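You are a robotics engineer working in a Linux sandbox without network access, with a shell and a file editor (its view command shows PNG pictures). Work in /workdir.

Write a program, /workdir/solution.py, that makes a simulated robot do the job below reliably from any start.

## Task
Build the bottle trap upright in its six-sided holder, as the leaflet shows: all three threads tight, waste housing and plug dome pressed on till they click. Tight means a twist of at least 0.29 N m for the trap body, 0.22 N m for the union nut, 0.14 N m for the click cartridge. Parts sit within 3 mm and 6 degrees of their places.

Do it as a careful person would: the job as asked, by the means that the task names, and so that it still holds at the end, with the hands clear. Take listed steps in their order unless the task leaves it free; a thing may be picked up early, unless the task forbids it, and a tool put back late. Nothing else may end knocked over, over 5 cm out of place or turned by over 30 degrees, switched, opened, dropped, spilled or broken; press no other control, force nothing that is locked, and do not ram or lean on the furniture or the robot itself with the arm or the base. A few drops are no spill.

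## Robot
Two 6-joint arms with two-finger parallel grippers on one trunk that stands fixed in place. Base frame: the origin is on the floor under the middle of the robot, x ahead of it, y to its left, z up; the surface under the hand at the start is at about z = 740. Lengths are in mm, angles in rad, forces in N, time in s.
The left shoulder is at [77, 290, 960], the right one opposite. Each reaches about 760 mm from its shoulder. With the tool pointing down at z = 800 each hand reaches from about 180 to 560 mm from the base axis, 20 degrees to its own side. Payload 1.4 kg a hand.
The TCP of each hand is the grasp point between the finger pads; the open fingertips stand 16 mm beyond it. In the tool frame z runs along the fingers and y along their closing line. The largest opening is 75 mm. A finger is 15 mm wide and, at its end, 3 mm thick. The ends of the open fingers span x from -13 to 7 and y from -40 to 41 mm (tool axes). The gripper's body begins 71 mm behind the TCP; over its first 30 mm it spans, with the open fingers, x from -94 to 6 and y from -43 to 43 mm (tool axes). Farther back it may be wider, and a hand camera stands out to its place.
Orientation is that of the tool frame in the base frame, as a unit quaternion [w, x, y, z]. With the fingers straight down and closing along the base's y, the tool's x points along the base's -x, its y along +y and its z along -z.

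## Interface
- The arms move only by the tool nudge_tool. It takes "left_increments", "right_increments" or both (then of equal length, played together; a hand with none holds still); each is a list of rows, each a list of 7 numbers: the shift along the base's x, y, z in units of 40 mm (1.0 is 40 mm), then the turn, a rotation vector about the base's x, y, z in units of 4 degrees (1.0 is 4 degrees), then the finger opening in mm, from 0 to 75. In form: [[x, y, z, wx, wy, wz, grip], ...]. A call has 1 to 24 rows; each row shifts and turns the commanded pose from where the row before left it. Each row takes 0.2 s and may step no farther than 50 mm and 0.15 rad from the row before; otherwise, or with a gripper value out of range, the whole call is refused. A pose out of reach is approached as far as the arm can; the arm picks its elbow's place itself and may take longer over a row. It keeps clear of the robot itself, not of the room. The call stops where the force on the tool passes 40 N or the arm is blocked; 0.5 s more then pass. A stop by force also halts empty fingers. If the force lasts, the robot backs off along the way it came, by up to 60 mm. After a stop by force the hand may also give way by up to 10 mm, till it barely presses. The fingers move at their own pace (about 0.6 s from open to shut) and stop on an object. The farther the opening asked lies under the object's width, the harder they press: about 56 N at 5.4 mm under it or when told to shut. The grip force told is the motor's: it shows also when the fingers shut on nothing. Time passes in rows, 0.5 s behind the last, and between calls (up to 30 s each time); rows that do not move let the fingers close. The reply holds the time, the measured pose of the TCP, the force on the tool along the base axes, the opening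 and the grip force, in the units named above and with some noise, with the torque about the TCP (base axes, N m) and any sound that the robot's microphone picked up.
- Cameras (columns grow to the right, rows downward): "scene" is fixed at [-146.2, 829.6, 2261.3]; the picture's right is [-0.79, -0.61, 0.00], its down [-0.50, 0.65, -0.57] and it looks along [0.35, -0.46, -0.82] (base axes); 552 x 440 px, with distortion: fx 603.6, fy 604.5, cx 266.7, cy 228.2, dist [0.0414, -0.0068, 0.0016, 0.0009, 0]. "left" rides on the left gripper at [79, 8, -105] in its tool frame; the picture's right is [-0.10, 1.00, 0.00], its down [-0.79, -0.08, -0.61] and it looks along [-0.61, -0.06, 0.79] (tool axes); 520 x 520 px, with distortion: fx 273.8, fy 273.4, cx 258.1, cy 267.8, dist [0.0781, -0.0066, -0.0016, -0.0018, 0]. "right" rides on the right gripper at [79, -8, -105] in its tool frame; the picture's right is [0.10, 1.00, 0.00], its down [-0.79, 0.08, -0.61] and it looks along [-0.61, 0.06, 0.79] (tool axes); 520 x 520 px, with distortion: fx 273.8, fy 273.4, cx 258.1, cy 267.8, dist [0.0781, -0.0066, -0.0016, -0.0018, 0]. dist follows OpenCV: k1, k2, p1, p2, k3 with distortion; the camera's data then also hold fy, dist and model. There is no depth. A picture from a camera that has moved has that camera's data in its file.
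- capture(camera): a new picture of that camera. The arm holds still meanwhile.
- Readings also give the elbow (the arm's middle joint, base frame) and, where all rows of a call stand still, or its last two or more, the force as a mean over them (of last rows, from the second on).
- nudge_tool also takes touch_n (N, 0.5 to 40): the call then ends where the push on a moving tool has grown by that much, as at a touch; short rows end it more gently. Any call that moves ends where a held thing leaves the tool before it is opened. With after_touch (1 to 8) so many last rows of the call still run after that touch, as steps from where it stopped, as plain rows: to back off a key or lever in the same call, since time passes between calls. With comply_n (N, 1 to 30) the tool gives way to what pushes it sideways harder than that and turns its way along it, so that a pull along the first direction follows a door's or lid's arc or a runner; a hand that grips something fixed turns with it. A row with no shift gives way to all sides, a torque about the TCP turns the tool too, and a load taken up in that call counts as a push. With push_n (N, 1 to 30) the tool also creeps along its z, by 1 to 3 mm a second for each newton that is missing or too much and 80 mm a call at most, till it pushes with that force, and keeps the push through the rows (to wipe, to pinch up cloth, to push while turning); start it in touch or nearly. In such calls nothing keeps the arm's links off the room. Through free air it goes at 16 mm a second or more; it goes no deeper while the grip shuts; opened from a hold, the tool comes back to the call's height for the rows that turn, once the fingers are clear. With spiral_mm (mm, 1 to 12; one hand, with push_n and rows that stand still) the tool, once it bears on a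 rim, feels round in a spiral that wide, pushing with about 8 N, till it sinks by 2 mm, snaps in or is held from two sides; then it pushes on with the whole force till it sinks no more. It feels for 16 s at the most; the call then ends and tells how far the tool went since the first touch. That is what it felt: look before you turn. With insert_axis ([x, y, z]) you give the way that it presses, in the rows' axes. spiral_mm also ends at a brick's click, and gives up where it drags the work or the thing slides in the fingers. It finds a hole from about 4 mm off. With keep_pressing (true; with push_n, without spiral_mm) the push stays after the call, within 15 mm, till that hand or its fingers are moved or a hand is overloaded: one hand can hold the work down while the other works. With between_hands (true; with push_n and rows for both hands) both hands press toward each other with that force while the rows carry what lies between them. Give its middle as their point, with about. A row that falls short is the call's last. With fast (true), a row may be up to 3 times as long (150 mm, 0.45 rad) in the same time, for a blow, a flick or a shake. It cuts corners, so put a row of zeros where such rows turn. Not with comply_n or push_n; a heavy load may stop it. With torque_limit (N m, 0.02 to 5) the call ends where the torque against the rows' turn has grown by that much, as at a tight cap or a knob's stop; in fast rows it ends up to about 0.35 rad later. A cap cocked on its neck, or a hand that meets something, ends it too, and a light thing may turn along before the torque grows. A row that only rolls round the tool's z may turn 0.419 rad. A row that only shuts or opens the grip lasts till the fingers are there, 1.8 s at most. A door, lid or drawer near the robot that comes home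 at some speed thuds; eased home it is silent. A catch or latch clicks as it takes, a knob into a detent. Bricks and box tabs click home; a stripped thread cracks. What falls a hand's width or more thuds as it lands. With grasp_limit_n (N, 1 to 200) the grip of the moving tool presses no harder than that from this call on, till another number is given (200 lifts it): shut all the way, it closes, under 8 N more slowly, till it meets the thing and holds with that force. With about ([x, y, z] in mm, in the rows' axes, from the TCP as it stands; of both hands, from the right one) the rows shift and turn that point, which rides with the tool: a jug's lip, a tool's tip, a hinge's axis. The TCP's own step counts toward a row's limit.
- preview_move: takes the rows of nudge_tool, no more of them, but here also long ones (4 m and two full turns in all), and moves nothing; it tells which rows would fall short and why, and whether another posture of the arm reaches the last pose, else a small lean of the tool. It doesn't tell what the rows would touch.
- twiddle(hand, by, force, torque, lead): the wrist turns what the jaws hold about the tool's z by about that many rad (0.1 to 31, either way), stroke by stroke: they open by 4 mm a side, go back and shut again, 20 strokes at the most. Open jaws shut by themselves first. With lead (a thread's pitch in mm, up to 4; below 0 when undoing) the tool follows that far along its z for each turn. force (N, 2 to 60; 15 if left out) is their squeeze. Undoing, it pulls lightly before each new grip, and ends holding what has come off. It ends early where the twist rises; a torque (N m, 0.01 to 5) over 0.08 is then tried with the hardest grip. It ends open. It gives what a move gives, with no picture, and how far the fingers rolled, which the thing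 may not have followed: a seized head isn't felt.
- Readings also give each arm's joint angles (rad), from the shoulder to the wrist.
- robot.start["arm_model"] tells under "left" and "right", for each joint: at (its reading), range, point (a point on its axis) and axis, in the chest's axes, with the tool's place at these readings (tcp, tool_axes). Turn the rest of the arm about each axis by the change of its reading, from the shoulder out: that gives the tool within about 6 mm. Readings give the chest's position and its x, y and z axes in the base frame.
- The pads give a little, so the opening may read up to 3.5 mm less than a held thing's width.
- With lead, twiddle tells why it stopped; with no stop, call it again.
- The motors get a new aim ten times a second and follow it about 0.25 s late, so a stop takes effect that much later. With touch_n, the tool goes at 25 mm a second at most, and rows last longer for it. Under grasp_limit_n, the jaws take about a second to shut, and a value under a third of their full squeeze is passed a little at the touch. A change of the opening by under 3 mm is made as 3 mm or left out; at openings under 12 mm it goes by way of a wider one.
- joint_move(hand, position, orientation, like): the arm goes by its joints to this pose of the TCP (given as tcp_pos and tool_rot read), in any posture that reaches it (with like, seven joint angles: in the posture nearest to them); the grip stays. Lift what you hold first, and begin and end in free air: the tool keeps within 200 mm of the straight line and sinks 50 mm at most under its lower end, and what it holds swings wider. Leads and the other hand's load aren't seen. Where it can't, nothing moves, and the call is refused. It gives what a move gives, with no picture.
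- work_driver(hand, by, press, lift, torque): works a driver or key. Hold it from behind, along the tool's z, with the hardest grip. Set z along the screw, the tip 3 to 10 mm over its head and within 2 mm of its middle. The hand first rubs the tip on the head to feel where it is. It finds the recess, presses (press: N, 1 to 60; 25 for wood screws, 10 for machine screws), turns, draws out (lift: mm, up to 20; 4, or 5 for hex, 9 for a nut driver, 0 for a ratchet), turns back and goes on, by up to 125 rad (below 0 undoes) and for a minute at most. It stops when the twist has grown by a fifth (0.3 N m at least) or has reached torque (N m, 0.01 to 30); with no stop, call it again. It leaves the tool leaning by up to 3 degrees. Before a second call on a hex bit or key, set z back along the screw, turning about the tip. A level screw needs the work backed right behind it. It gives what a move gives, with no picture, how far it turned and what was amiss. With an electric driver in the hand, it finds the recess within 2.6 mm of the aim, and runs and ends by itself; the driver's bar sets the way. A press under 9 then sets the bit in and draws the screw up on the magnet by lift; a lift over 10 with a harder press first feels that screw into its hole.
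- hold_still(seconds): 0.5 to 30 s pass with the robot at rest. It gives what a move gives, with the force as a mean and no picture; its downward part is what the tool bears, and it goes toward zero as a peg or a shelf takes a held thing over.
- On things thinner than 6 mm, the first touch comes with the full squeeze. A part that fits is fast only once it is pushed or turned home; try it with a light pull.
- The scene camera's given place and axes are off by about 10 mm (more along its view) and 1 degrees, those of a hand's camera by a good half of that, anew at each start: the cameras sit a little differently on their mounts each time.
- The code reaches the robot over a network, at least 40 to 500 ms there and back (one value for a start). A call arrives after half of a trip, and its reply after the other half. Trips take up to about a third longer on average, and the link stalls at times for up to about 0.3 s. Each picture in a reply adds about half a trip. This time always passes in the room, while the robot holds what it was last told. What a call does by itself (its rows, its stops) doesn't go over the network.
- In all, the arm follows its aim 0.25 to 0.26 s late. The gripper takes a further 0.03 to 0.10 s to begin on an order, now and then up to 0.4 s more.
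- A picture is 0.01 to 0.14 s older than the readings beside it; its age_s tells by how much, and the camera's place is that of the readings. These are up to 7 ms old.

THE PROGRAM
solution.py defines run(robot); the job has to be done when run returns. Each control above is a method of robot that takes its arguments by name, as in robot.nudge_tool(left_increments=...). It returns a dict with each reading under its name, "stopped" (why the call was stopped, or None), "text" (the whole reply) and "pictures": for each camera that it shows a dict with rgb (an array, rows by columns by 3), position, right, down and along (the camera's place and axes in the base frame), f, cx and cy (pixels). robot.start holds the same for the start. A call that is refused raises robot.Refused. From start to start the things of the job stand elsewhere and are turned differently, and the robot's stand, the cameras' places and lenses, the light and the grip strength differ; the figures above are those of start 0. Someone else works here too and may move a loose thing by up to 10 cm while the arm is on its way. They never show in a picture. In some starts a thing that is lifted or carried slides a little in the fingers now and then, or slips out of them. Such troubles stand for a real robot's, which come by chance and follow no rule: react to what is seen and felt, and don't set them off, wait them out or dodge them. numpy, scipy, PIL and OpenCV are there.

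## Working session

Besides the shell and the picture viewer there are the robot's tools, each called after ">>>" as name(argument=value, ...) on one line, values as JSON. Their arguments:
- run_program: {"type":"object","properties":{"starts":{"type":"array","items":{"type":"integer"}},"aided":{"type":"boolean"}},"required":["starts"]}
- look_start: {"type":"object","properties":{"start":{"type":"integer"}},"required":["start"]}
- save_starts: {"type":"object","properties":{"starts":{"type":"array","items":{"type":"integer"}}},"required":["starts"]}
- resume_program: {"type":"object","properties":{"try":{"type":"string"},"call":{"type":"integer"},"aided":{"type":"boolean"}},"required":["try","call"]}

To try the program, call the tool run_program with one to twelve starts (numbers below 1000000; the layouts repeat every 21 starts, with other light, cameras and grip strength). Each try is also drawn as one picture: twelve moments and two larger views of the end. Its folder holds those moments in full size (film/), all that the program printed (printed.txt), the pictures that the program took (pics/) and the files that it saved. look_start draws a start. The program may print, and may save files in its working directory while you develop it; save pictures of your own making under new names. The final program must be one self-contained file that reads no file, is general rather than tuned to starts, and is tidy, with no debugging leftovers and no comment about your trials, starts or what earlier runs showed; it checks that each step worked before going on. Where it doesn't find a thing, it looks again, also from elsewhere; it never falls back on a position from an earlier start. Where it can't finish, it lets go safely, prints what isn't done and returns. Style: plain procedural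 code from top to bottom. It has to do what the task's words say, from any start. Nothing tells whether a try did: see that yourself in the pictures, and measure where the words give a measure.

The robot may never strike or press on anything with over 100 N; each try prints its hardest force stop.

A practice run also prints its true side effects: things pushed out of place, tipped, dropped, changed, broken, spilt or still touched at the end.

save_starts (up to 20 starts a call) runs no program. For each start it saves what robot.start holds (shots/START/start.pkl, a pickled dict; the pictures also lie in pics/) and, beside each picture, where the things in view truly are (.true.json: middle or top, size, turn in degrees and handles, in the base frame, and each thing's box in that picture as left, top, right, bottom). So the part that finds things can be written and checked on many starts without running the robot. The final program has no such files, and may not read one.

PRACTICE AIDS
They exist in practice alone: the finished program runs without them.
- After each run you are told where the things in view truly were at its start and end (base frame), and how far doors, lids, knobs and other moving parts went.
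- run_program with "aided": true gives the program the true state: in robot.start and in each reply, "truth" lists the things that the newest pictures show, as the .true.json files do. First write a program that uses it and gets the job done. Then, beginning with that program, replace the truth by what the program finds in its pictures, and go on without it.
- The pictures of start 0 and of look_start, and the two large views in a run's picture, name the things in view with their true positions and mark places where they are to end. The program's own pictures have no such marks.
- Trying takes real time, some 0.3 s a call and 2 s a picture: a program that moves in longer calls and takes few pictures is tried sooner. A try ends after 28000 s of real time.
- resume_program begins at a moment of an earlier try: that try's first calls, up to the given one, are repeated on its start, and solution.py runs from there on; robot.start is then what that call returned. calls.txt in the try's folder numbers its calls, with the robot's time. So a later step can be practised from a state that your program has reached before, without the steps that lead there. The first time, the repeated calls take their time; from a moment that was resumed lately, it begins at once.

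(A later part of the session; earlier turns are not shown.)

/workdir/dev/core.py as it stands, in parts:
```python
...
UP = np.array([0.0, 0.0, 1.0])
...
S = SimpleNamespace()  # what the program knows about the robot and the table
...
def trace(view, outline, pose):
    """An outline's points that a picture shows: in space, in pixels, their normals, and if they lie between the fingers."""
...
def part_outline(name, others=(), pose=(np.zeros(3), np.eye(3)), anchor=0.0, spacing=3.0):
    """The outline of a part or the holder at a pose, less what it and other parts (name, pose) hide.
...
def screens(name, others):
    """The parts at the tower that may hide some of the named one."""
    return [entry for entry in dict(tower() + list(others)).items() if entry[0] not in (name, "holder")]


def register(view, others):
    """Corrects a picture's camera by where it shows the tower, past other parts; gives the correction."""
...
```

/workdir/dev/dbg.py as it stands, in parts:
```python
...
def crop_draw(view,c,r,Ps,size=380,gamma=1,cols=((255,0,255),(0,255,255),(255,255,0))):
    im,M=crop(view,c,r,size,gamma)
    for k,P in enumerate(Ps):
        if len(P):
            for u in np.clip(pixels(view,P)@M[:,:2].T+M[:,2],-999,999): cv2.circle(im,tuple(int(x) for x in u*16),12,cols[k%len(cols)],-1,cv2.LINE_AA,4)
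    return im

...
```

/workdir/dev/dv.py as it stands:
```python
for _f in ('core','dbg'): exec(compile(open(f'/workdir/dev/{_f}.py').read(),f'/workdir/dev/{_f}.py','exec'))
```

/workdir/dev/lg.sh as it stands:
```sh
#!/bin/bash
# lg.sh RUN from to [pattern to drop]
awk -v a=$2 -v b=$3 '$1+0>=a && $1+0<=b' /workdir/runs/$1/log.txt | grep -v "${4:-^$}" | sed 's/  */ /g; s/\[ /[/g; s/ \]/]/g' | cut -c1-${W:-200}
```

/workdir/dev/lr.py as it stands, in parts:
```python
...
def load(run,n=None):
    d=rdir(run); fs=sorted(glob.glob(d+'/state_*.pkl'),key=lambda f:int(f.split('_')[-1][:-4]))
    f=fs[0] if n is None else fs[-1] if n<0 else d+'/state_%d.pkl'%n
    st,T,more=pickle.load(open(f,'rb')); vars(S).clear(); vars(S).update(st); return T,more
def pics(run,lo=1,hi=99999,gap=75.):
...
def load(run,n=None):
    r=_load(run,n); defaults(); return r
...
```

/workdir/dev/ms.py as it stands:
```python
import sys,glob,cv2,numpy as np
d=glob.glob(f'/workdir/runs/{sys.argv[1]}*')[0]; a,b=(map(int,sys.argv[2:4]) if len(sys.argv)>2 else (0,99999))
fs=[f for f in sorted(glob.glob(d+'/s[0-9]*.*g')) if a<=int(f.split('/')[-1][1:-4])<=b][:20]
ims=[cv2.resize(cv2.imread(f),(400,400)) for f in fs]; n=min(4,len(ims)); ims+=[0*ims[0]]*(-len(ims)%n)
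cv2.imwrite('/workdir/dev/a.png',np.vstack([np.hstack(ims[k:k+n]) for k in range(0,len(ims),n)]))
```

>>> resume_program(try="071_start119", call=347, aided=true)

```text
start 119: the program ran to its end; ended at 590 s after 4 calls; force stops 0; side effects: bt body is still touched; picture: runs/073_start119/film.png
truly, at the start (base frame, mm): trap cup middle [359.0, 132.0, 769.0], turned -26.0 degrees; cup seal middle [462.0, -61.0, 756.0], turned -92.0 degrees; dip tube middle [460.0, 485.0, 790.0], turned -129.0 degrees; cone washer middle [465.0, -135.0, 758.0], turned -90.0 degrees; basin gasket middle [669.0, -235.0, 744.0], turned 137.0 degrees; waste strainer middle [583.0, -170.0, 751.0], turned 90.0 degrees; trap body middle [520.0, 277.0, 766.0], turned 152.0 degrees; union nut middle [654.0, 381.0, 752.0], turned -98.0 degrees; waste housing middle [544.0, 430.0, 764.0], turned 10.0 degrees; click cartridge middle [435.0, -354.0, 751.0], turned -174.0 degrees; plug dome middle [326.0, -179.0, 751.0], turned 114.0 degrees
truly, at the end (base frame, mm): trap cup middle [520.0, 100.0, 777.0], turned -33.0 degrees; cup seal middle [520.0, 100.0, 794.0], turned -52.0 degrees; dip tube middle [460.0, 485.0, 790.0], turned -129.0 degrees; cone washer middle [465.0, -135.0, 758.0], turned -90.0 degrees; basin gasket middle [669.0, -235.0, 744.0], turned 137.0 degrees; waste strainer middle [583.0, -170.0, 751.0], turned 90.0 degrees; trap body middle [527.0, 106.0, 833.0], turned 39.0 degrees; union nut middle [654.0, 381.0, 752.0], turned -98.0 degrees; waste housing middle [544.0, 430.0, 764.0], turned 10.0 degrees; click cartridge middle [435.0, -354.0, 751.0], turned -174.0 degrees; plug dome middle [326.0, -179.0, 751.0], turned 114.0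 degrees; leaflet middle [808.0, 54.0, 873.0], turned -82.0 degrees
```

```bash
cd /workdir/dev; cat ../runs/073_start119/log.txt | sed 's/  */ /g' | cut -c1-170; tail -5 ../runs/073_start119/calls.txt
```

```text
 348 start at [517.8 97.3 870.2] lag [-0.7 0.2 0.8] F [-2.3, 0.0, -1.3] T [0.02, -0.08, 0.01] gap 59.0
 348 T[body [526.0, 106.0] yaw 41.0 tilt 0 z [797.0, 869.0]] T[cup [520.0, 100.0] yaw -33.0 tilt 0 z [748.0, 806.0]]
 349 T[body [526.0, 106.0] yaw 41.0 tilt 0 z [797.0, 869.0]] T[cup [520.0, 100.0] yaw -33.0 tilt 0 z [748.0, 806.0]]
 351 shut at [516.4 98.1 870.9] lag [ 0.7 -0.7 0.1] F [-0.2, 0.8, 2.6] T [0.05, 0.06, 0.03] gap 40.0
 351 T[body [527.0, 106.0] yaw 39.0 tilt 0 z [797.0, 869.0]] T[cup [520.0, 100.0] yaw -33.0 tilt 0 z [748.0, 806.0]]
 351 time: 589.3
left_tcp_pos: [513.9, 94.8, 873.6]
left_tool_rot: [0.19, -0.273, 0.941, 0.062]
left_contact_force: [-0.2, 0.8, 2.6]
left_mean force: [-0.71, 0.67, 0.92]
left_torque: [0.05, 0.06, 0.03]
left_finger_gap: 40.0
left_grasp_force: 51.8
left_joint angles: [0.469, 0.862, 0.0, 1.011, 1.066, 1.92, 0.998]
left_elbow: [257.0, 200.1, 1131.9]
right_tcp_pos: [211.0, -463.7, 1000.2]
right_tool_rot: [0.112, 0.365, 0.922, -0.065]
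right_contact_force: [0.1, 0.5, -0.1]
right_mean force: [0.01, -0.2, -0.09]
right_torque: [-0.02, -0.03, -0.01]
right_finger_gap: 58.6
right_grasp_force: 0.1
right_joint angles: [-0.796, -0.255, 0.0, 1.955, 1.185, 1.6, -0.045]
right_elbow: [27.1, -266.9, 1215.0]
left joints allow a turn about the tool's z of: [3.142, -1.047]
chest position: [-0.1, -0.1, 959.9]
chest axes: [[1.0, 0.0, 0.0], [0.0, 1.0, 0.0], [0.0, 0.0, 1.0]]
head pan, tilt: [0.255, 1.19]
 351 END t589 cpu1 T[cup [520.0, 100.0] yaw -33.0 tilt 0 z [748.0, 806.0]] T[seal [520.0, 100.0] yaw -52.0 tilt 0 z [792.0, 796.0]] T[body [527.0, 106.0] yaw 39.0 tilt 0 
347 587.5 s nudge_tool
348 587.8 s capture
349 588.1 s capture
350 589.3 s nudge_tool
351 589.5 s capture
```

```bash
cd /workdir/dev
W=150 ./lg.sh 071_start116 750 1139 | grep -v " reg r\|see strainer" | awk 'NR<=75 || /!!|TROUBLE|=====|screwed|SEAT/' ; W=130 ./lg.sh 071_start116 1000 1139 | tail -42
```

```text
 750 reg l [-2.3 -1.2 1.3] 0.71/268
 750 SEAT strainer 0.59 [-1.8 -1.5 0.2] [1.2 -0.3]
 750 ===== build_in cartridge t1191 cpu140
 750 direct cartridge 781 0.58
 750 take cartridge right 0 [-90. 72. 0.] q2 1.29
 754 resting cartridge 14 0.58/76 [-1.7 0.5 -1.6] [-0.1 -0.6 -0.1] T[cartridge [342.0, -73.0] yaw 173.0 tilt 90 z [740.0, 762.0]]
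 760 resting cartridge 4 0.62/75 [0.1 -1.4 -1.9] [-0.1 -0.7 0.8] T[cartridge [342.0, -73.0] yaw 173.0 tilt 90 z [740.0, 762.0]]
 761 resting cartridge 4 0.63/75 [0.1 0. -0.3] [0. 0.2 -0.1] T[cartridge [342.0, -73.0] yaw 173.0 tilt 90 z [740.0, 762.0]]
 765 held cartridge 0.54/75 [-0.6 0. 0.] [0. 0. -0.] gap 21.0 T[cartridge [348.0, -73.0] yaw -87.0 tilt 90 z [791.0, 813.0]]
 765 taken True gap 21.0
 765 ===== put_in cartridge right t1218 cpu143
 768 watch left [430. 202. 1007.]
 770 reg l [-2.9 -1.6 1.3] 0.67/293
 770 see cartridge 0.55(0.54)/114 moved [-2.5 -2.5 1.] at [-7.8 -3.2 239.7] lean [1.9 1.5] T[cartridge [511.0, 97.0] yaw -139.0 tilt 1 z [978.0, 1037.
 775 reg l [-2.8 -1.7 1.3] 0.65/293
 775 see cartridge 0.44(0.34)/122 moved [-1. 1.4 -1.4] at [-1.1 1.6 231.4] lean [-0.5 0.4] T[cartridge [518.0, 100.0] yaw -138.0 tilt 2 z [971.0, 1029
 780 reg l [-2.6 -1.6 1.1] 0.65/293
 780 see cartridge 0.55(0.47)/123 moved [0.1 -0.8 0.9] at [-0.3 -0.8 227.9] lean [-0.1 -0.] T[cartridge [519.0, 99.0] yaw -138.0 tilt 1 z [968.0, 1026
 783 reg l [-2.7 -1.8 1.2] 0.65/293
 783 see cartridge 0.48(0.36)/123 moved [0.7 -0.4 -0.7] at [-0.4 -1.3 226.4] lean [-0.3 0.1] T[cartridge [519.0, 98.0] yaw -138.0 tilt 1 z [966.0, 102
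 787 reg l [-2.7 -1.8 1.2] 0.65/293
 787 see cartridge 0.51(0.40)/123 moved [0.3 -0.4 -0.2] at [-1.3 -0.3 226.3] lean [-0.4 0.2] T[cartridge [518.0, 99.0] yaw -138.0 tilt 1 z [966.0, 102
 801 lowered 21.8 of 34.0 at [516.9 96.3 994.5] lag [-2.4 -2.3 -1.4] F [0.8, -0.1, 3.5] T [-0.04, 0.11, 0.04] gap 21.0
 804 reg l [-2.9 -2.1 1.3] 0.65/293
 804 see cartridge 0.58(0.56)/123 moved [1.7 1.3 0.2] at [-2.8 2. 230.3] lean [1.4 0.6] T[cartridge [517.0, 101.0] yaw -138.0 tilt 1 z [970.0, 1029.0]
 807 reg l [-2.9 -2.1 1.3] 0.66/293
 807 see cartridge 0.59(0.55)/120 moved [0.3 -0.1 -0.1] at [-1.7 -0.8 232.] lean [0.3 0.3] T[cartridge [517.0, 98.0] yaw -138.0 tilt 2 z [972.0, 1030.
 811 reg l [-2.9 -2.1 1.2] 0.67/293
 811 see cartridge 0.46(0.36)/121 moved [-0.8 0.6 0.7] at [-1.5 0.3 228.] lean [-0.4 0.3] T[cartridge [517.0, 99.0] yaw -138.0 tilt 2 z [968.0, 1027.0
 825 lowered 33.9 of 34.0 at [515.6 93.3 981.7] lag [-0.5 -2.4 1.9] F [0.7, 0.9, 1.8] T [-0.06, 0.12, 0.02] gap 21.0
 828 ===== check_seat cartridge right t1297 cpu153
 830 reg l [-2.6 -2.7 1.] 0.65/286
 830 see cartridge 0.64(0.62)/73 moved [0.2 -0. -1.1] at [0.2 -0. 218.9] lean [0.2 -0.1] T[cartridge [520.0, 100.0] yaw -138.0 tilt 0 z [931.0, 989.0]
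 830 SEAT cartridge 0.64 [0.2 -0. 3.9] [0.2 -0.1]
 830 ===== tighten cartridge t1297 cpu154
 842 strokes [52. 36. -84.]
 845 reg l [-3.9 -3.9 0.7] 0.50/236
 847 reg l [-3.6 -3.3 0.6] 0.47/244
 856 reg l [-0.2 1.4 -1.7] 0.40/234
 861 !! stopped in row 3 (left hand): the held thing left the tool; the commanded pose is now the measured one stopped in row 3 (left hand): the held 
 861 send25 at [509.5 92.6 989.2] lag [0. 0. 0.] F [-1.3, 1.2, -0.8] T [0.02, 0.03, 0.01] gap 0.0
 862 send1 at [510.8 93.5 989.2] lag [0. 0.9 -1.8] F [0.2, -4.1, 4.7] T [0.01, 0.04, 0.01] gap 0.0
 863 send1 at [510.9 93.7 989.1] lag [-0.1 1. -1.8] F [0.2, -4.1, 3.9] T [0.04, -0.03, 0.02] gap 0.0
 864 send1 at [511. 94. 988.8] lag [-0.2 1. -1.6] F [-0.3, -3.5, 3.4] T [0.04, -0.01, 0.02] gap 0.0
 865 send1 at [511. 94.2 988.7] lag [-0.2 1.2 -1.6] F [-0.6, -3.0, 3.7] T [0.05, -0.01, -0.03] gap 0.0
 866 send21 at [517.1 109.3 985.4] lag [3.6 0.6 -0.5] F [-6.6, -0.5, -1.8] T [0.03, -0.01, 0.03] gap 0.0
 872 reg l [1.2 -5.2 -5.1] 0.37/244
 882 reg l [-0. -0. -0.] 0.32/246
 892 reg l [-0.8 -6. -4.9] 0.36/249
 902 reg l [-0. -0. 0.] 0.36/244
 912 reg l [-5.4 -10.4 -3.8] 0.37/239
 921 reg l [-0. -0. 0.] 0.29/260
 929 send6 at [522.7 110.1 986.6] lag [-7.2 -4.2 -0.9] F [-2.2, 2.4, 0.7] T [0.01, 0.09, 0.08] gap 20.2
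 933 send7 at [521.1 110.4 985.] lag [-5.5 -4.5 0.6] F [-3.4, 1.6, 0.7] T [0.06, 0.19, 0.12] gap 20.2
 937 send7 at [520.5 110.5 985.4] lag [-4.9 -4.6 0.] F [-5.2, 1.7, 0.4] T [0.03, 0.22, 0.15] gap 19.9
 941 send7 at [521.3 110.6 984.5] lag [-5.7 -4.7 0.9] F [-6.1, 1.9, 0.1] T [0.0, 0.15, 0.16] gap 19.9
 945 send7 at [520.8 111.7 983.9] lag [-5.2 -5.7 1.4] F [-5.9, 2.1, -0.8] T [0.12, 0.09, 0.15] gap 19.9
 949 send7 at [520.4 110.4 985.] lag [-4.8 -4.5 0.2] F [-4.0, 2.7, 0.1] T [0.02, 0.19, 0.1] gap 19.9
 953 send7 at [519.6 111. 984.1] lag [-4. -5. 0.9] F [-6.1, 1.5, -0.6] T [-0.02, 0.19, 0.09] gap 20.2
 957 send7 at [519.3 110.6 983.9] lag [-3.7 -4.6 1.] F [-4.3, 1.7, 0.3] T [0.01, 0.23, 0.11] gap 20.2
 961 send7 at [519.5 109.9 984.7] lag [-3.9 -4. 0.2] F [-6.2, 1.7, -0.2] T [0.0, 0.11, 0.11] gap 20.2
 965 send7 at [519.5 110.3 984.9] lag [-3.9 -4.3 -0.2] F [-4.0, 2.5, -0.3] T [-0.01, 0.18, 0.11] gap 19.9
 969 send7 at [519.6 110.4 984.3] lag [-4. -4.4 0.4] F [-5.9, 2.0, 0.4] T [-0.01, 0.19, 0.15] gap 19.9
 973 send7 at [518.6 110.4 983.5] lag [-3. -4.5 1.] F [-4.7, 3.0, 0.3] T [-0.1, -0.03, 0.05] gap 20.2
 977 send7 at [519. 111.1 984.2] lag [-3.4 -5.1 0.2] F [-2.6, 2.0, 0.4] T [-0.01, 0.15, 0.12] gap 20.2
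 981 send7 at [519.4 110.5 983.9] lag [-3.8 -4.6 0.5] F [-4.7, 2.6, -0.3] T [0.0, 0.17, 0.14] gap 20.2
 985 send7 at [519.2 111.1 983.3] lag [-3.6 -5.2 0.9] F [-5.8, 1.8, -0.6] T [0.13, -0.06, 0.11] gap 20.2
 989 send7 at [519.7 110.6 984.] lag [-4.1 -4.6 0.1] F [-3.8, 2.0, -0.2] T [-0.02, 0.12, 0.14] gap 19.9
 993 send7 at [518.8 110.6 982.7] lag [-3.2 -4.7 1.3] F [-4.6, 2.2, 0.3] T [0.04, 0.21, 0.16] gap 20.2
 997 send7 at [518.2 110.5 983.7] lag [-2.6 -4.6 0.2] F [-5.8, 2.9, -0.1] T [0.07, 0.22, 0.12] gap 20.2
1001 send7 at [518.2 110.8 983.5] lag [-2.6 -4.9 0.3] F [-5.8, 3.0, -0.2] T [-0.06, 0.16, 0.09] gap 20.2
1005 send7 at [518.3 110.4 984.3] lag [-2.7 -4.5 -0.6] F [-3.6, 1.8, -2.0] T [0.0, 0.17, 0.1] gap 19.9
1009 send7 at [517.8 110.8 983.7] lag [-2.2 -4.9 -0.1] F [-2.1, 2.4, 0.5] T [-0.01, 0.16, 0.1] gap 20.2
1013 send7 at [519.4 111.4 983.3] lag [-3.8 -5.5 0.2] F [2.1, 1.9, 2.0] T [0.02, 0.03, 0.1] gap 19.9
1017 send7 at [518. 110.9 983.3] lag [-2.4 -5. 0.1] F [-1.9, 2.6, 0.3] T [-0.05, 0.17, 0.12] gap 19.9
1057 !! stopped in row 3 (left hand): the held thing left the tool; the commanded pose is now the measured one stopped in row 3 (left hand): the held 
1068 TROUBLE the cartridge doesn't get tight
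1071 ===== tighten cartridge t1706 cpu162
1135 screwed cartridge 464
1138 ===== check_seat cartridge left t1848 cpu166
1139 SEAT cartridge 0.79 [0.2 -0.3 -0.9] [0.7 -1.]
1139 ===== build_in dome t1848 cpu166
1139 ===== shift_part dome t1848 cpu166
1057 send7 at [511.3 110. 985.5] lag [0. 0. 0.] F [-0.8, 1.1, 0.2] T [0.0, 0.0, -0.02] gap 0.0
1058 send1 at [513.5 108.3 984.3] lag [-0.7 -3.1 -1.9] F [-5.6, 4.2, 3.0] T [0.0, -0.02, 0.08] gap 0.0
1059 send1 at [514.6 108.4 984.7] lag [-1.7 -3.1 -2.3] F [-0.6, 2.0, 1.8] T [-0.02, -0.07, 0.06] gap 0.0
1060 send1 at [515.1 108. 984.7] lag [-1.9 -2.7 -2.3] F [-4.1, 2.4, 1.7] T [0.03, -0.06, 0.04] gap 0.0
1061 send1 at [515.3 108.3 985.] lag [-1.9 -2.8 -2.6] F [-4.8, 2.9, 1.4] T [0.02, -0.08, 0.04] gap 0.0
1062 send3 at [514.7 106.7 981.9] lag [0.9 -0.7 0.4] F [-7.2, 0.5, -2.4] T [-0.01, -0.02, 0.02] gap 0.0
1068 TROUBLE the cartridge doesn't get tight
1069 send1 at [524.2 86.8 905.9] lag [0.1 -0. -0.] F [1.3, 0.1, 1.3] T [-0.08, 0.02, -0.04] gap 39.8
1071 ===== tighten cartridge t1706 cpu162
1075 reg r [-3.8 -0.3 0.4] 0.55/230
1077 reg r [-3. -1.6 0.2] 0.50/249
1084 strokes [52. 36. -84.]
1087 reg l [-2. -2.4 0.6] 0.49/246
1089 reg l [-3.7 -2.8 1.5] 0.49/244
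1098 reg l [-2.1 -0.8 0.6] 0.41/236
1106 send25 at [521.4 112.8 982.] lag [-1. 1.6 1.1] F [-5.9, 0.2, 0.7] T [0.02, 0.11, 0.07] gap 20.2
1110 send24 at [521. 111.2 981.6] lag [-0.5 3.3 1.1] F [-6.3, -0.1, -0.1] T [-0.04, 0.12, 0.07] gap 20.2
1115 send48 at [521.6 110.1 981.5] lag [-1.1 4.4 0.9] F [-7.5, 0.2, 1.3] T [-0.11, -0.02, 0.06] gap 20.2
1120 send48 at [516.6 109.7 982.2] lag [0. 0. 0.] F [2.0, 0.5, 1.2] T [-0.03, 0.06, -0.04] gap 20.2
1121 send1 at [516.7 110.9 982.] lag [-1. 1.6 0.5] F [2.6, -2.1, 0.9] T [-0.05, 0.16, 0.1] gap 20.2
1122 send1 at [517. 111.3 982.1] lag [-1.1 1.3 0.4] F [-0.4, -3.4, 0.8] T [0.01, 0.06, 0.32] gap 20.2
1123 send1 at [516.8 111.6 982.2] lag [-0.7 1.2 0.3] F [-2.7, -0.5, -1.4] T [-0.1, 0.09, 0.14] gap 20.2
1124 send1 at [517. 111.7 982.1] lag [-0.7 1.2 0.4] F [-4.0, -1.2, -0.5] T [-0.12, 0.13, 0.21] gap 20.2
1125 send1 at [517.2 112.5 982.3] lag [-0.7 0.5 0.1] F [1.3, -2.3, -0.5] T [0.0, 0.05, 0.23] gap 20.2
1126 send1 at [517.3 112.9 982.3] lag [-0.6 0.3 0.1] F [-2.9, -1.5, 0.5] T [-0.11, 0.04, 0.22] gap 20.2
1127 send1 at [517.6 113.2 982.3] lag [-0.7 0.2 0.1] F [-2.7, -2.1, 0.1] T [-0.11, 0.07, 0.23] gap 20.2
1128 send1 at [517.3 113.2 982.5] lag [-0.2 0.2 -0.1] F [-3.2, -0.8, 0.1] T [-0.12, 0.06, 0.21] gap 20.2
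1129 send1 at [517.8 112.7 982.7] lag [-0.5 0.8 -0.2] F [2.7, -1.1, 0.4] T [-0.18, 0.09, 0.21] gap 20.2
1130 send1 at [518.5 113.5 982.3] lag [-0.9 0.2 0.1] F [-6.0, -0.2, -0.1] T [0.05, 0.01, 0.4] gap 20.2
1131 send1 at [518.5 113.9 982.4] lag [-0.8 -0.2 0.] F [-2.4, -1.6, 0.5] T [0.0, 0.1, 0.25] gap 20.2
1132 send1 at [518.9 114.3 982.5] lag [-0.9 -0.4 -0.1] F [-3.7, -1.9, 0.3] T [0.02, 0.09, 0.45] gap 20.2
1133 send1 at [518.6 114.2 982.3] lag [0.3 0. 0.2] F [-1.9, 0.3, -0.2] T [-0.1, -0.03, -0.07] gap 20.2
1135 screwed cartridge 464
1138 ===== check_seat cartridge left t1848 cpu166
1139 reg l [-3.7 -4.2 0.3] 0.56/253
1139 see cartridge 0.79(0.79)/48 moved [0.2 -0.3 -0.9] at [0.2 -0.3 214.1] lean [0.7 -1.] T[cartridge [521.0, 101.0] yaw -138.0 ti
1139 SEAT cartridge 0.79 [0.2 -0.3 -0.9] [0.7 -1.]
1139 ===== build_in dome t1848 cpu166
1139 direct dome 129 0.00
1139 ===== shift_part dome t1848 cpu166
1139 move dome 0.96 [320. -40. 740.]
1139 take dome right 0 [0. 12. 0.] q2 1.65
```

```bash
cd /workdir/dev; cat lr.py; cat > t52.py <<'E'
exec(open('lr.py').read())
import sys
run,st=sys.argv[1],int(sys.argv[2]); name=sys.argv[3]; ks=list(map(int,sys.argv[4:]))
load(run,st); ims=[]
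for v in [v for v in pics(run,min(ks),max(ks),40. if name=='cartridge' else 72.) if v.k in ks]:
    sh=register(v,())
    P=[np.vstack([trace(v,part_outline(n,screens(n,()),S.places[n]),S.places[n])[0] for n in S.built if n not in ('tube','washer')])]
    print(v.k,sh.round(1))
    ims.append(crop_draw(v,S.places[name][0]+0*UP,75,P,size=520))
while len(ims)%3: ims.append(0*ims[0])
cv2.imwrite('a.png',np.vstack([np.hstack(ims[k:k+3]) for k in range(0,len(ims),3)])[...,::-1])
E
python3 t52.py 071_start116 830 cartridge 845 847 856 872 892 912
```

```text
exec(open('dv.py').read())
import glob, json, time
SHORT={'trap cup':'cup','cup seal':'seal','trap body':'body','dip tube':'tube','cone washer':'washer','union nut':'nut','waste housing':'housing','basin gasket':'gasket','waste strainer':'strainer','click cartridge':'cartridge','plug dome':'dome'}
H={**{k:(520,100,0) for k in (2,4,9,10,11,14,15,19)},7:(520,50,0),**{k:(520,0,0) for k in (0,1,12,17)},6:(520,-50,0),8:(520,-100,0),18:(520,-100,0),5:(520,-300,0),13:(570,-150,0),**{k:(514.2,-228.6,-45) for k in (3,16,20)}}
def rdir(run): return glob.glob(f'/workdir/runs/{run}')[0]
def load(run,n=None):
    d=rdir(run); fs=sorted(glob.glob(d+'/state_*.pkl'),key=lambda f:int(f.split('_')[-1][:-4]))
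    f=fs[0] if n is None else fs[-1] if n<0 else d+'/state_%d.pkl'%n
    st,T,more=pickle.load(open(f,'rb')); vars(S).clear(); vars(S).update(st); return T,more
def pics(run,lo=1,hi=99999,gap=75.):
    views=[]; S.gap={h:gap for h in SIDE}
    calls=[int(l.split()[0]) for l in open(rdir(run)+'/calls.txt') if 'capture' in l]
    fs=[f for f in sorted(glob.glob(rdir(run)+'/pics/*.png'),key=lambda f:int(f.split('/')[-1].split('_')[0])) if int(f.split('/')[-1].split('_')[0])]
    for k,f in zip(calls[len(calls)-len(fs):],fs):
        cam=f[:-4].split('_')[-1]
        if lo<=k<=hi and cam in SIDE:
            j=json.load(open(f[:-4]+'.json')); j['rgb']=cv2.imread(f)[...,::-1].copy(); views.append(make_view(j,cam)); views[-1].k=k
    return views
def recal():
    S.errors={h:ERROR_USUAL.copy() for h in SIDE}; S.world*=0
    for _ in range(6): update_errors()
def show_fit(views,name,pose,r=50):
    c=centre_of(name,pose); ims=[]
    for v in views:
        im=crop_draw(v,c,r,[trace(v,part_outline(name),pose)[0]],size=330); cv2.putText(im,'%d %s'%(v.k,v.hand[0]),(3,14),0,.5,(255,255,0),1); ims.append(im)
    return ims
def defaults():
    for k,v in dict(motor={},trail={h:0. for h in SIDE},tried=[],last_foot={},given_mount=OLD_MOUNT).items():
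        if not hasattr(S,k): setattr(S,k,v)
_load=load
def load(run,n=None):
    r=_load(run,n); defaults(); return r
def replay(run,start,hi=119):
    """redo the calibration from a run's pictures"""
    st=load_start(start); begin(FakeRobot(st))
    f=sorted(glob.glob(rdir(run)+'/pics/*scene.png'))[-1]; j=json.load(open(f[:-4]+'.json')); j['rgb']=cv2.imread(f)[...,::-1].copy()
    find_workplace([make_view(j)]); V=pics(run,3,hi)
    for h in SIDE: measure_mount([v for v in V if v.hand==h][:6])
    for v in V: locate_view(v); learn_from(v)
    for v in V: locate_view(v)
    return V
845 [-3.8 -3.7  0.7]
847 [-4.1 -4.5  0.6]
856 [ 0.   1.7 -1.7]
872 [-0. -0.  0.]
892 [-1.2 -7.2 -4.9]
912 [-6.3 -8.2 -3.2]
```

View /workdir/dev/a.png

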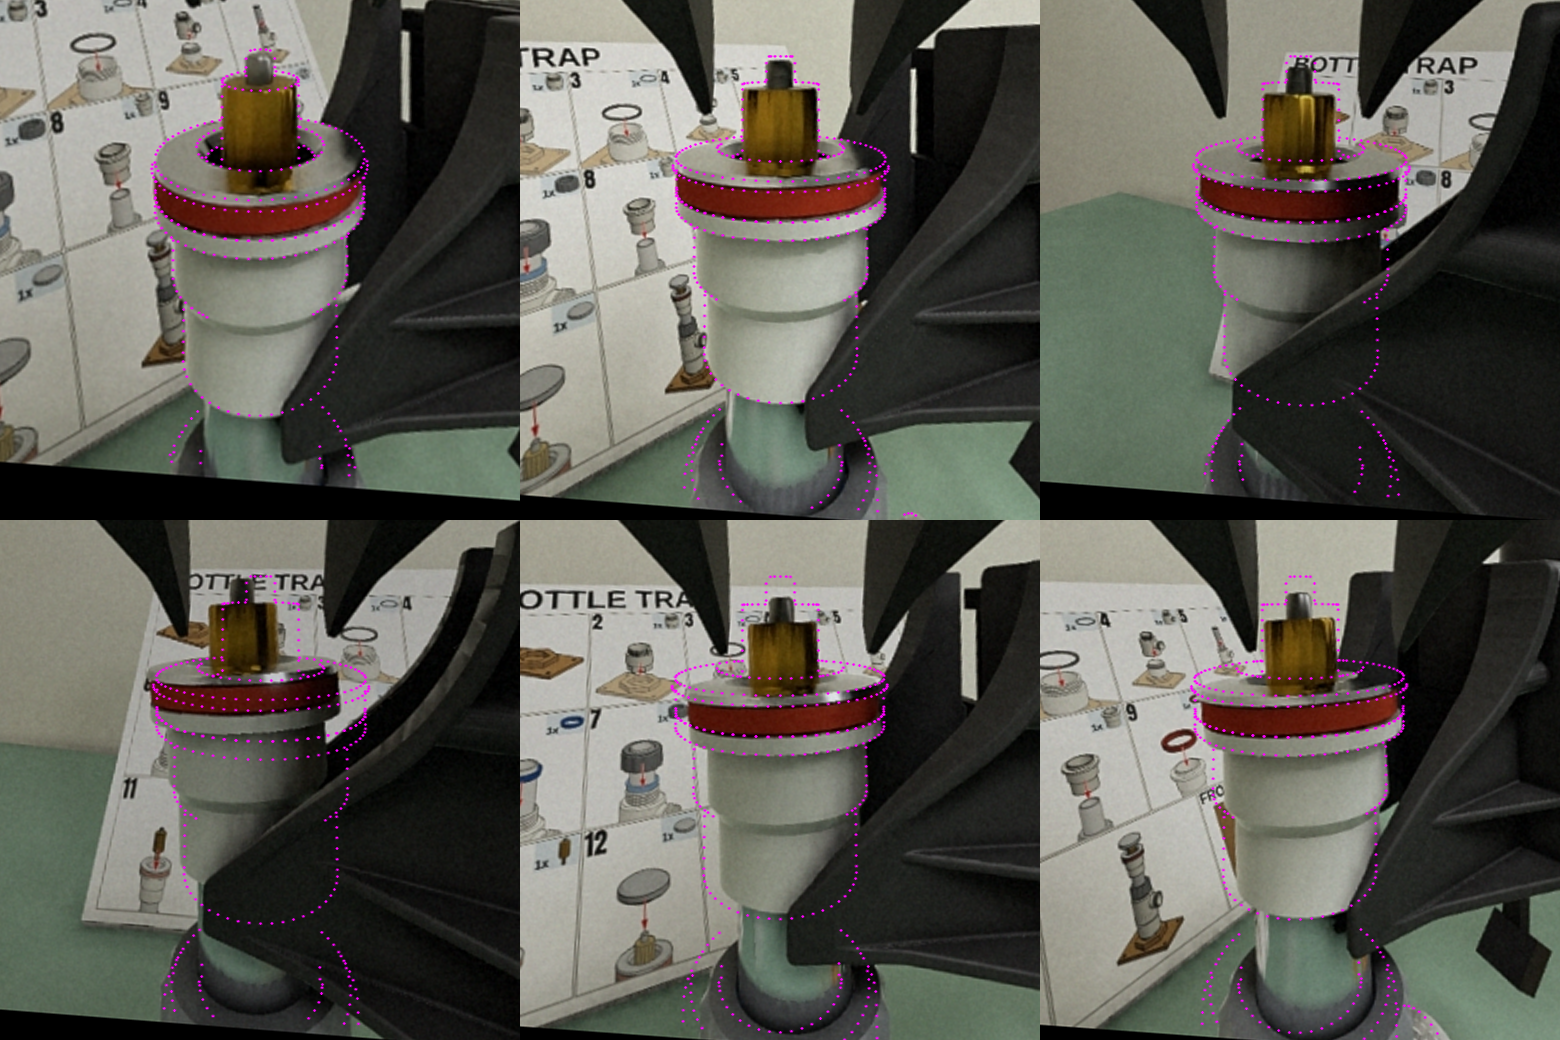

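```bash
cd /workdir/dev; W=175 ./lg.sh 071_start109 735 978 | grep -v " reg \|see housing"
```

```text
 735 see gasket 0.58(0.48)/186 moved [0.2 -0.4 0.6] at [0.2 -0.4 216.6] lean [0.7 -0.3] T[gasket [521.0, 100.0] yaw -94.0 tilt 1 z [953.0, 962.0]]
 735 SEAT gasket 0.58 [0.2 -0.4 0.6] [0.7 -0.3]
 735 ===== build_in strainer t1210 cpu145
 735 direct strainer 228 0.96
 735 take strainer left 0 [330. 30. 0.] q2 2.15
 739 resting strainer 14 0.70/177 [0.7 -2.2 -0.9] [-0. 0. 0.] T[strainer [386.0, 62.0] yaw -11.0 tilt 0 z [740.0, 762.0]]
 746 resting strainer 4 0.58/177 [0.1 0.2 0.1] [-0. 0. 0.] T[strainer [386.0, 62.0] yaw -11.0 tilt 0 z [740.0, 762.0]]
 750 held strainer 0.52/177 [-0.2 -0. -0.2] [-0. 0. 0.] gap 57.6 T[strainer [373.0, 70.0] yaw -12.0 tilt 0 z [790.0, 813.0]]
 750 taken True gap 57.6
 750 ===== put_in strainer left t1241 cpu146
 751 !! stopped in row 5 (left hand): the held thing left the tool; the commanded pose is now the measured one heard: thud | stopped in row 5 (left hand): the held thing left 
 751 TROUBLE the strainer slipped out of the fingers
 751 ===== build_in strainer t1245 cpu146
 751 FIND AGAIN strainer [419. 44. 924.] T[strainer [460.0, 82.0] yaw -115.0 tilt 157 z [735.0, 788.0]]
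 756 found 2 missing [] strainer 0.42[464. 85. 751.]
 762 found 4 missing ['strainer'] strainer 0.36
 770 found 8 missing [] strainer 0.36[463. 86. 752.]
 774 found 10 missing ['strainer'] strainer 0.38
 806 found 26 missing [] strainer 0.37[465. 86. 746.]
 810 found 28 missing [] strainer 0.40[465. 85. 747.]
 810 found again [468. 88. 737.] [-0.31 -0.24 0.92] T[strainer [460.0, 82.0] yaw -115.0 tilt 157 z [735.0, 788.0]]
 810 direct strainer 23 0.21
 810 ===== shift_part strainer t1416 cpu234
 810 move strainer 0.61 [280. 0. 740.]
 810 take strainer right 0 [30. 30. 0.] q2 1.81
 813 resting strainer 14 0.41/173 [-2.4 -2.1 -1.5] [-0.1 0.4 -9.5] T[strainer [460.0, 82.0] yaw -115.0 tilt 157 z [735.0, 788.0]]
 817 resting strainer 4 0.33/177 [0.6 1.3 -2.5] [0.4 -1.5 -0.9] T[strainer [460.0, 82.0] yaw -115.0 tilt 157 z [735.0, 788.0]]
 818 taken False gap 75.0
 818 direct strainer 34 0.47
 818 take strainer left 0 [15. 30. 0.] q2 2.06
 822 resting strainer 14 0.41/177 [1.6 0.3 2.3] [-0. -0.4 -0.6] T[strainer [460.0, 82.0] yaw -115.0 tilt 157 z [735.0, 788.0]]
 828 resting strainer 4 0.33/177 [0.1 1.8 -2.6] [0.1 0.1 0.4] T[strainer [460.0, 82.0] yaw -115.0 tilt 157 z [735.0, 788.0]]
 829 resting strainer 4 0.34/177 [0.1 0. -0.] [0. 0. 0.2] T[strainer [460.0, 82.0] yaw -115.0 tilt 157 z [735.0, 788.0]]
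 833 held strainer 0.31/177 [-5.2 -0.2 -1.7] [-0.1 -0.9 0.1] gap 58.7 T[strainer [435.0, 83.0] yaw -114.0 tilt 159 z [776.0, 826.0]]
 833 taken True gap 58.7
 833 ===== put_in strainer left t1478 cpu239
 836 watch right [454. -19. 1003.]
 838 see strainer 0.30(0.29)/253 moved [-0.4 1.2 3.3] at [-4.4 2.8 240.8] lean [4. -2.5] T[strainer [517.0, 100.0] yaw -143.0 tilt 175 z [995.0, 1023.0]]
 838 see strainer 0.28(0.07)/254 moved [1.3 -0.9 6.8] at [2.6 -1.7 244.7] lean [-9.9 4.] T[strainer [517.0, 100.0] yaw -143.0 tilt 175 z [995.0, 1023.0]]
 841 see strainer 0.29(0.26)/247 moved [-0.7 -1.2 -0.6] at [0.1 -1.5 226.2] lean [-0.1 -0.3] T[strainer [520.0, 97.0] yaw -144.0 tilt 179 z [983.0, 1006.0]]
 845 see strainer 0.31(0.26)/259 moved [0.2 -0. 0.4] at [0.5 0.3 220.2] lean [0. -0.2] T[strainer [520.0, 99.0] yaw -143.0 tilt 179 z [977.0, 1000.0]]
 856 lowered 11.7 of 6.0 at [513.8 103.7 975.7] lag [2.4 -0.9 3.3] F [2.7, -1.1, 0.4] T [0.02, 0.03, 0.01] gap 58.7
 859 ===== check_seat strainer left t1518 cpu243
 861 see strainer 0.41(0.39)/268 moved [-1.3 0.1 2.1] at [-1.3 0.1 214.1] lean [-0.7 0.8] T[strainer [517.0, 100.0] yaw -143.0 tilt 179 z [960.0, 984.0]]
 861 SEAT strainer 0.41 [-1.3 0.1 2.1] [-0.7 0.8]
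 861 ===== build_in cartridge t1518 cpu243
 861 direct cartridge 67 0.00
 861 ===== shift_part cartridge t1518 cpu244
 861 move cartridge 0.10 [336. -496. 751.]
 861 take cartridge right 2 [-78. 78. 16.] q2 0.74
 865 resting cartridge 14 0.62/75 [-0.6 1.9 -0.4] [0.1 -0. -8.1] T[cartridge [638.0, -213.0] yaw 82.0 tilt 90 z [740.0, 762.0]]
 872 resting cartridge 4 0.48/86 [-0.5 -1.3 -1.8] [0.7 -0.1 -0.5] T[cartridge [638.0, -213.0] yaw 82.0 tilt 90 z [740.0, 762.0]]
 873 resting cartridge 4 0.48/86 [-0.1 -0.1 -0.8] [-0.1 0. 0.1] T[cartridge [638.0, -213.0] yaw 82.0 tilt 90 z [740.0, 762.0]]
 877 held cartridge 0.48/75 [5.7 0.3 3.8] [0. -8.7 -0.1] gap 20.6 T[cartridge [639.0, -216.0] yaw -19.0 tilt 89 z [785.0, 811.0]]
 877 taken True gap 20.6
 890 lowered 13.1 of 14.0 at [372. -475.3 764.4] lag [0.5 -0.8 -4.2] F [-0.4, 0.5, 4.5] T [0.0, 0.06, -0.01] gap 20.4
 894 resting cartridge 20 0.53/75 [-2.1 -8. -1.7] [0.3 -0.4 -2.] T[cartridge [359.0, -491.0] yaw -58.0 tilt 90 z [735.0, 766.0]]
 894 direct cartridge 671 0.63
 894 take cartridge right 0 [-90. 60. 0.] q2 1.32
 896 resting cartridge 14 0.58/73 [-1.5 -2.6 -1.8] [0.5 -0.8 0.3] T[cartridge [359.0, -491.0] yaw -58.0 tilt 90 z [735.0, 766.0]]
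 904 resting cartridge 4 0.55/76 [-0.2 -0.5 0.2] [-0.6 1. -0.8] T[cartridge [359.0, -491.0] yaw -58.0 tilt 90 z [735.0, 766.0]]
 908 held cartridge 0.58/76 [0.5 0. -0.1] [0. -0. -0.] gap 20.2 T[cartridge [371.0, -486.0] yaw -59.0 tilt 89 z [778.0, 810.0]]
 908 taken True gap 20.2
 908 ===== put_in cartridge right t1595 cpu251
 909 !! stopped in row 4 (right hand): the held thing left the tool; the commanded pose is now the measured one stopped in row 4 (right hand): the held thing left the tool; th
 909 TROUBLE the cartridge slipped out of the fingers
 909 ===== build_in cartridge t1598 cpu251
 909 FIND AGAIN cartridge [404. -520. 856.] T[cartridge [437.0, -496.0] yaw -83.0 tilt 90 z [737.0, 765.0]]
 914 found 2 missing [] cartridge 0.55[437. -498. 752.]
 918 found 4 missing [] cartridge 0.47[437. -497. 752.]
 918 found again [408. -501. 752.] [0.99 0.12 0.] T[cartridge [437.0, -496.0] yaw -83.0 tilt 90 z [737.0, 765.0]]
 918 direct cartridge 384 0.49
 918 take cartridge right 0 [-90. 84. 0.] q2 0.98
 921 resting cartridge 14 0.59/90 [-0.1 0.5 -2.] [0.1 -1. -0.8] T[cartridge [437.0, -496.0] yaw -83.0 tilt 90 z [737.0, 765.0]]
 930 resting cartridge 4 0.63/88 [1.4 1. -0.9] [0.1 -1.2 0.] T[cartridge [437.0, -496.0] yaw -83.0 tilt 90 z [737.0, 765.0]]
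 936 held cartridge 0.59/88 [1.9 -0. 1.8] [-0. 0. 0.] gap 20.4 T[cartridge [439.0, -497.0] yaw -84.0 tilt 90 z [791.0, 819.0]]
 936 taken True gap 20.4
 936 ===== put_in cartridge right t1642 cpu256
 939 watch left [433. 201. 1015.]
 941 see strainer 0.40(0.40)/214 moved [-0.3 0.5 -0.1] at [-0.3 0.5 222.9] lean [-0.6 0.6] T[strainer [517.0, 100.0] yaw -143.0 tilt 179 z [960.0, 984.0]]
 941 see cartridge 0.51(0.38)/137 moved [-5.1 -4.6 -0.5] at [-4.7 -4.9 240.2] lean [-0.4 -0.1] T[cartridge [513.0, 95.0] yaw -65.0 tilt 1 z [983.0, 1041.0]]
 944 see strainer 0.43(0.43)/96 moved [0.4 -0.5 -0.] at [0.2 0. 222.9] lean [-0.1 0.6] T[strainer [525.0, 107.0] yaw -144.0 tilt 177 z [960.0, 986.0]]
 944 see cartridge 0.23(0.23)/88 moved [-0.8 0.5 0.5] at [1.6 3.7 240.8] lean [-1.4 -1.1] T[cartridge [520.0, 102.0] yaw -66.0 tilt 1 z [984.0, 1042.0]]
 947 see strainer 0.49(0.49)/94 moved [0. 0.1 0.1] at [0.2 0.1 223.] lean [-0. 0.8] T[strainer [526.0, 108.0] yaw -144.0 tilt 178 z [960.0, 985.0]]
 947 see cartridge 0.25(0.25)/87 moved [-0.3 -0.4 1.2] at [2.4 4.1 240.3] lean [-1.8 -1.5] T[cartridge [521.0, 102.0] yaw -66.0 tilt 2 z [983.0, 1042.0]]
 950 see strainer 0.47(0.47)/88 moved [0. -0. 0.] at [0.2 0. 223.] lean [0.3 0.4] T[strainer [527.0, 108.0] yaw -144.0 tilt 177 z [960.0, 985.0]]
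 950 see cartridge 0.26(0.26)/87 moved [-0.3 -0.1 1.1] at [3.6 4.6 240.] lean [-2. -1.8] T[cartridge [523.0, 102.0] yaw -66.0 tilt 2 z [983.0, 1042.0]]
 953 see strainer 0.39(0.39)/94 moved [0.3 -0.3 -0.] at [0.5 -0.2 222.9] lean [0.5 -0.3] T[strainer [528.0, 107.0] yaw -143.0 tilt 177 z [959.0, 985.0]]
 953 see cartridge 0.23(0.23)/87 moved [-1.3 0.9 1.] at [3.8 4.2 239.5] lean [-2. -1.7] T[cartridge [524.0, 101.0] yaw -65.0 tilt 1 z [983.0, 1041.0]]
 955 lowered -8.6 of 34.0 at [520.3 98.6 1022.4] lag [-13.3 -14.1 -67.2] F [-1.7, -0.2, 13.0] T [0.03, 0.01, 0.0] gap 20.4
 958 see strainer 0.15(0.15)/65 moved [-0. -0. -0.8] at [-0. -0. 222.2] lean [-0.1 -0.1] T[strainer [498.0, 79.0] yaw -142.0 tilt 172 z [956.0, 988.0]]
 958 see cartridge 0.65(0.65)/80 moved [1.3 2.4 3.4] at [8.3 4.1 237.6] lean [5.8 4.4] T[cartridge [512.0, 90.0] yaw -58.0 tilt 52 z [971.0, 1028.0]]
 958 TROUBLE the cartridge doesn't show over the strainer
 961 !! None heard: thud
 973 lowered 5.5 of 14.0 at [460.1 -493.1 760.8] lag [-1.5 2.2 -5.8] F [6.1, -1.7, 4.7] T [-0.01, 0.0, 0.0] gap 20.2
 977 resting cartridge 20 0.63/90 [-2.9 -1.2 1.] [-0.1 0.7 0.2] T[cartridge [436.0, -497.0] yaw -84.0 tilt 90 z [738.0, 764.0]]
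 977 ===== build_in cartridge t1710 cpu266
 977 direct cartridge 338 0.30
 977 take cartridge right 0 [-90. 84. 0.] q2 1.04
```

```bash
cd /workdir/dev; python3 ms.py 071_start109 838 962
```

```text
(no output)
```

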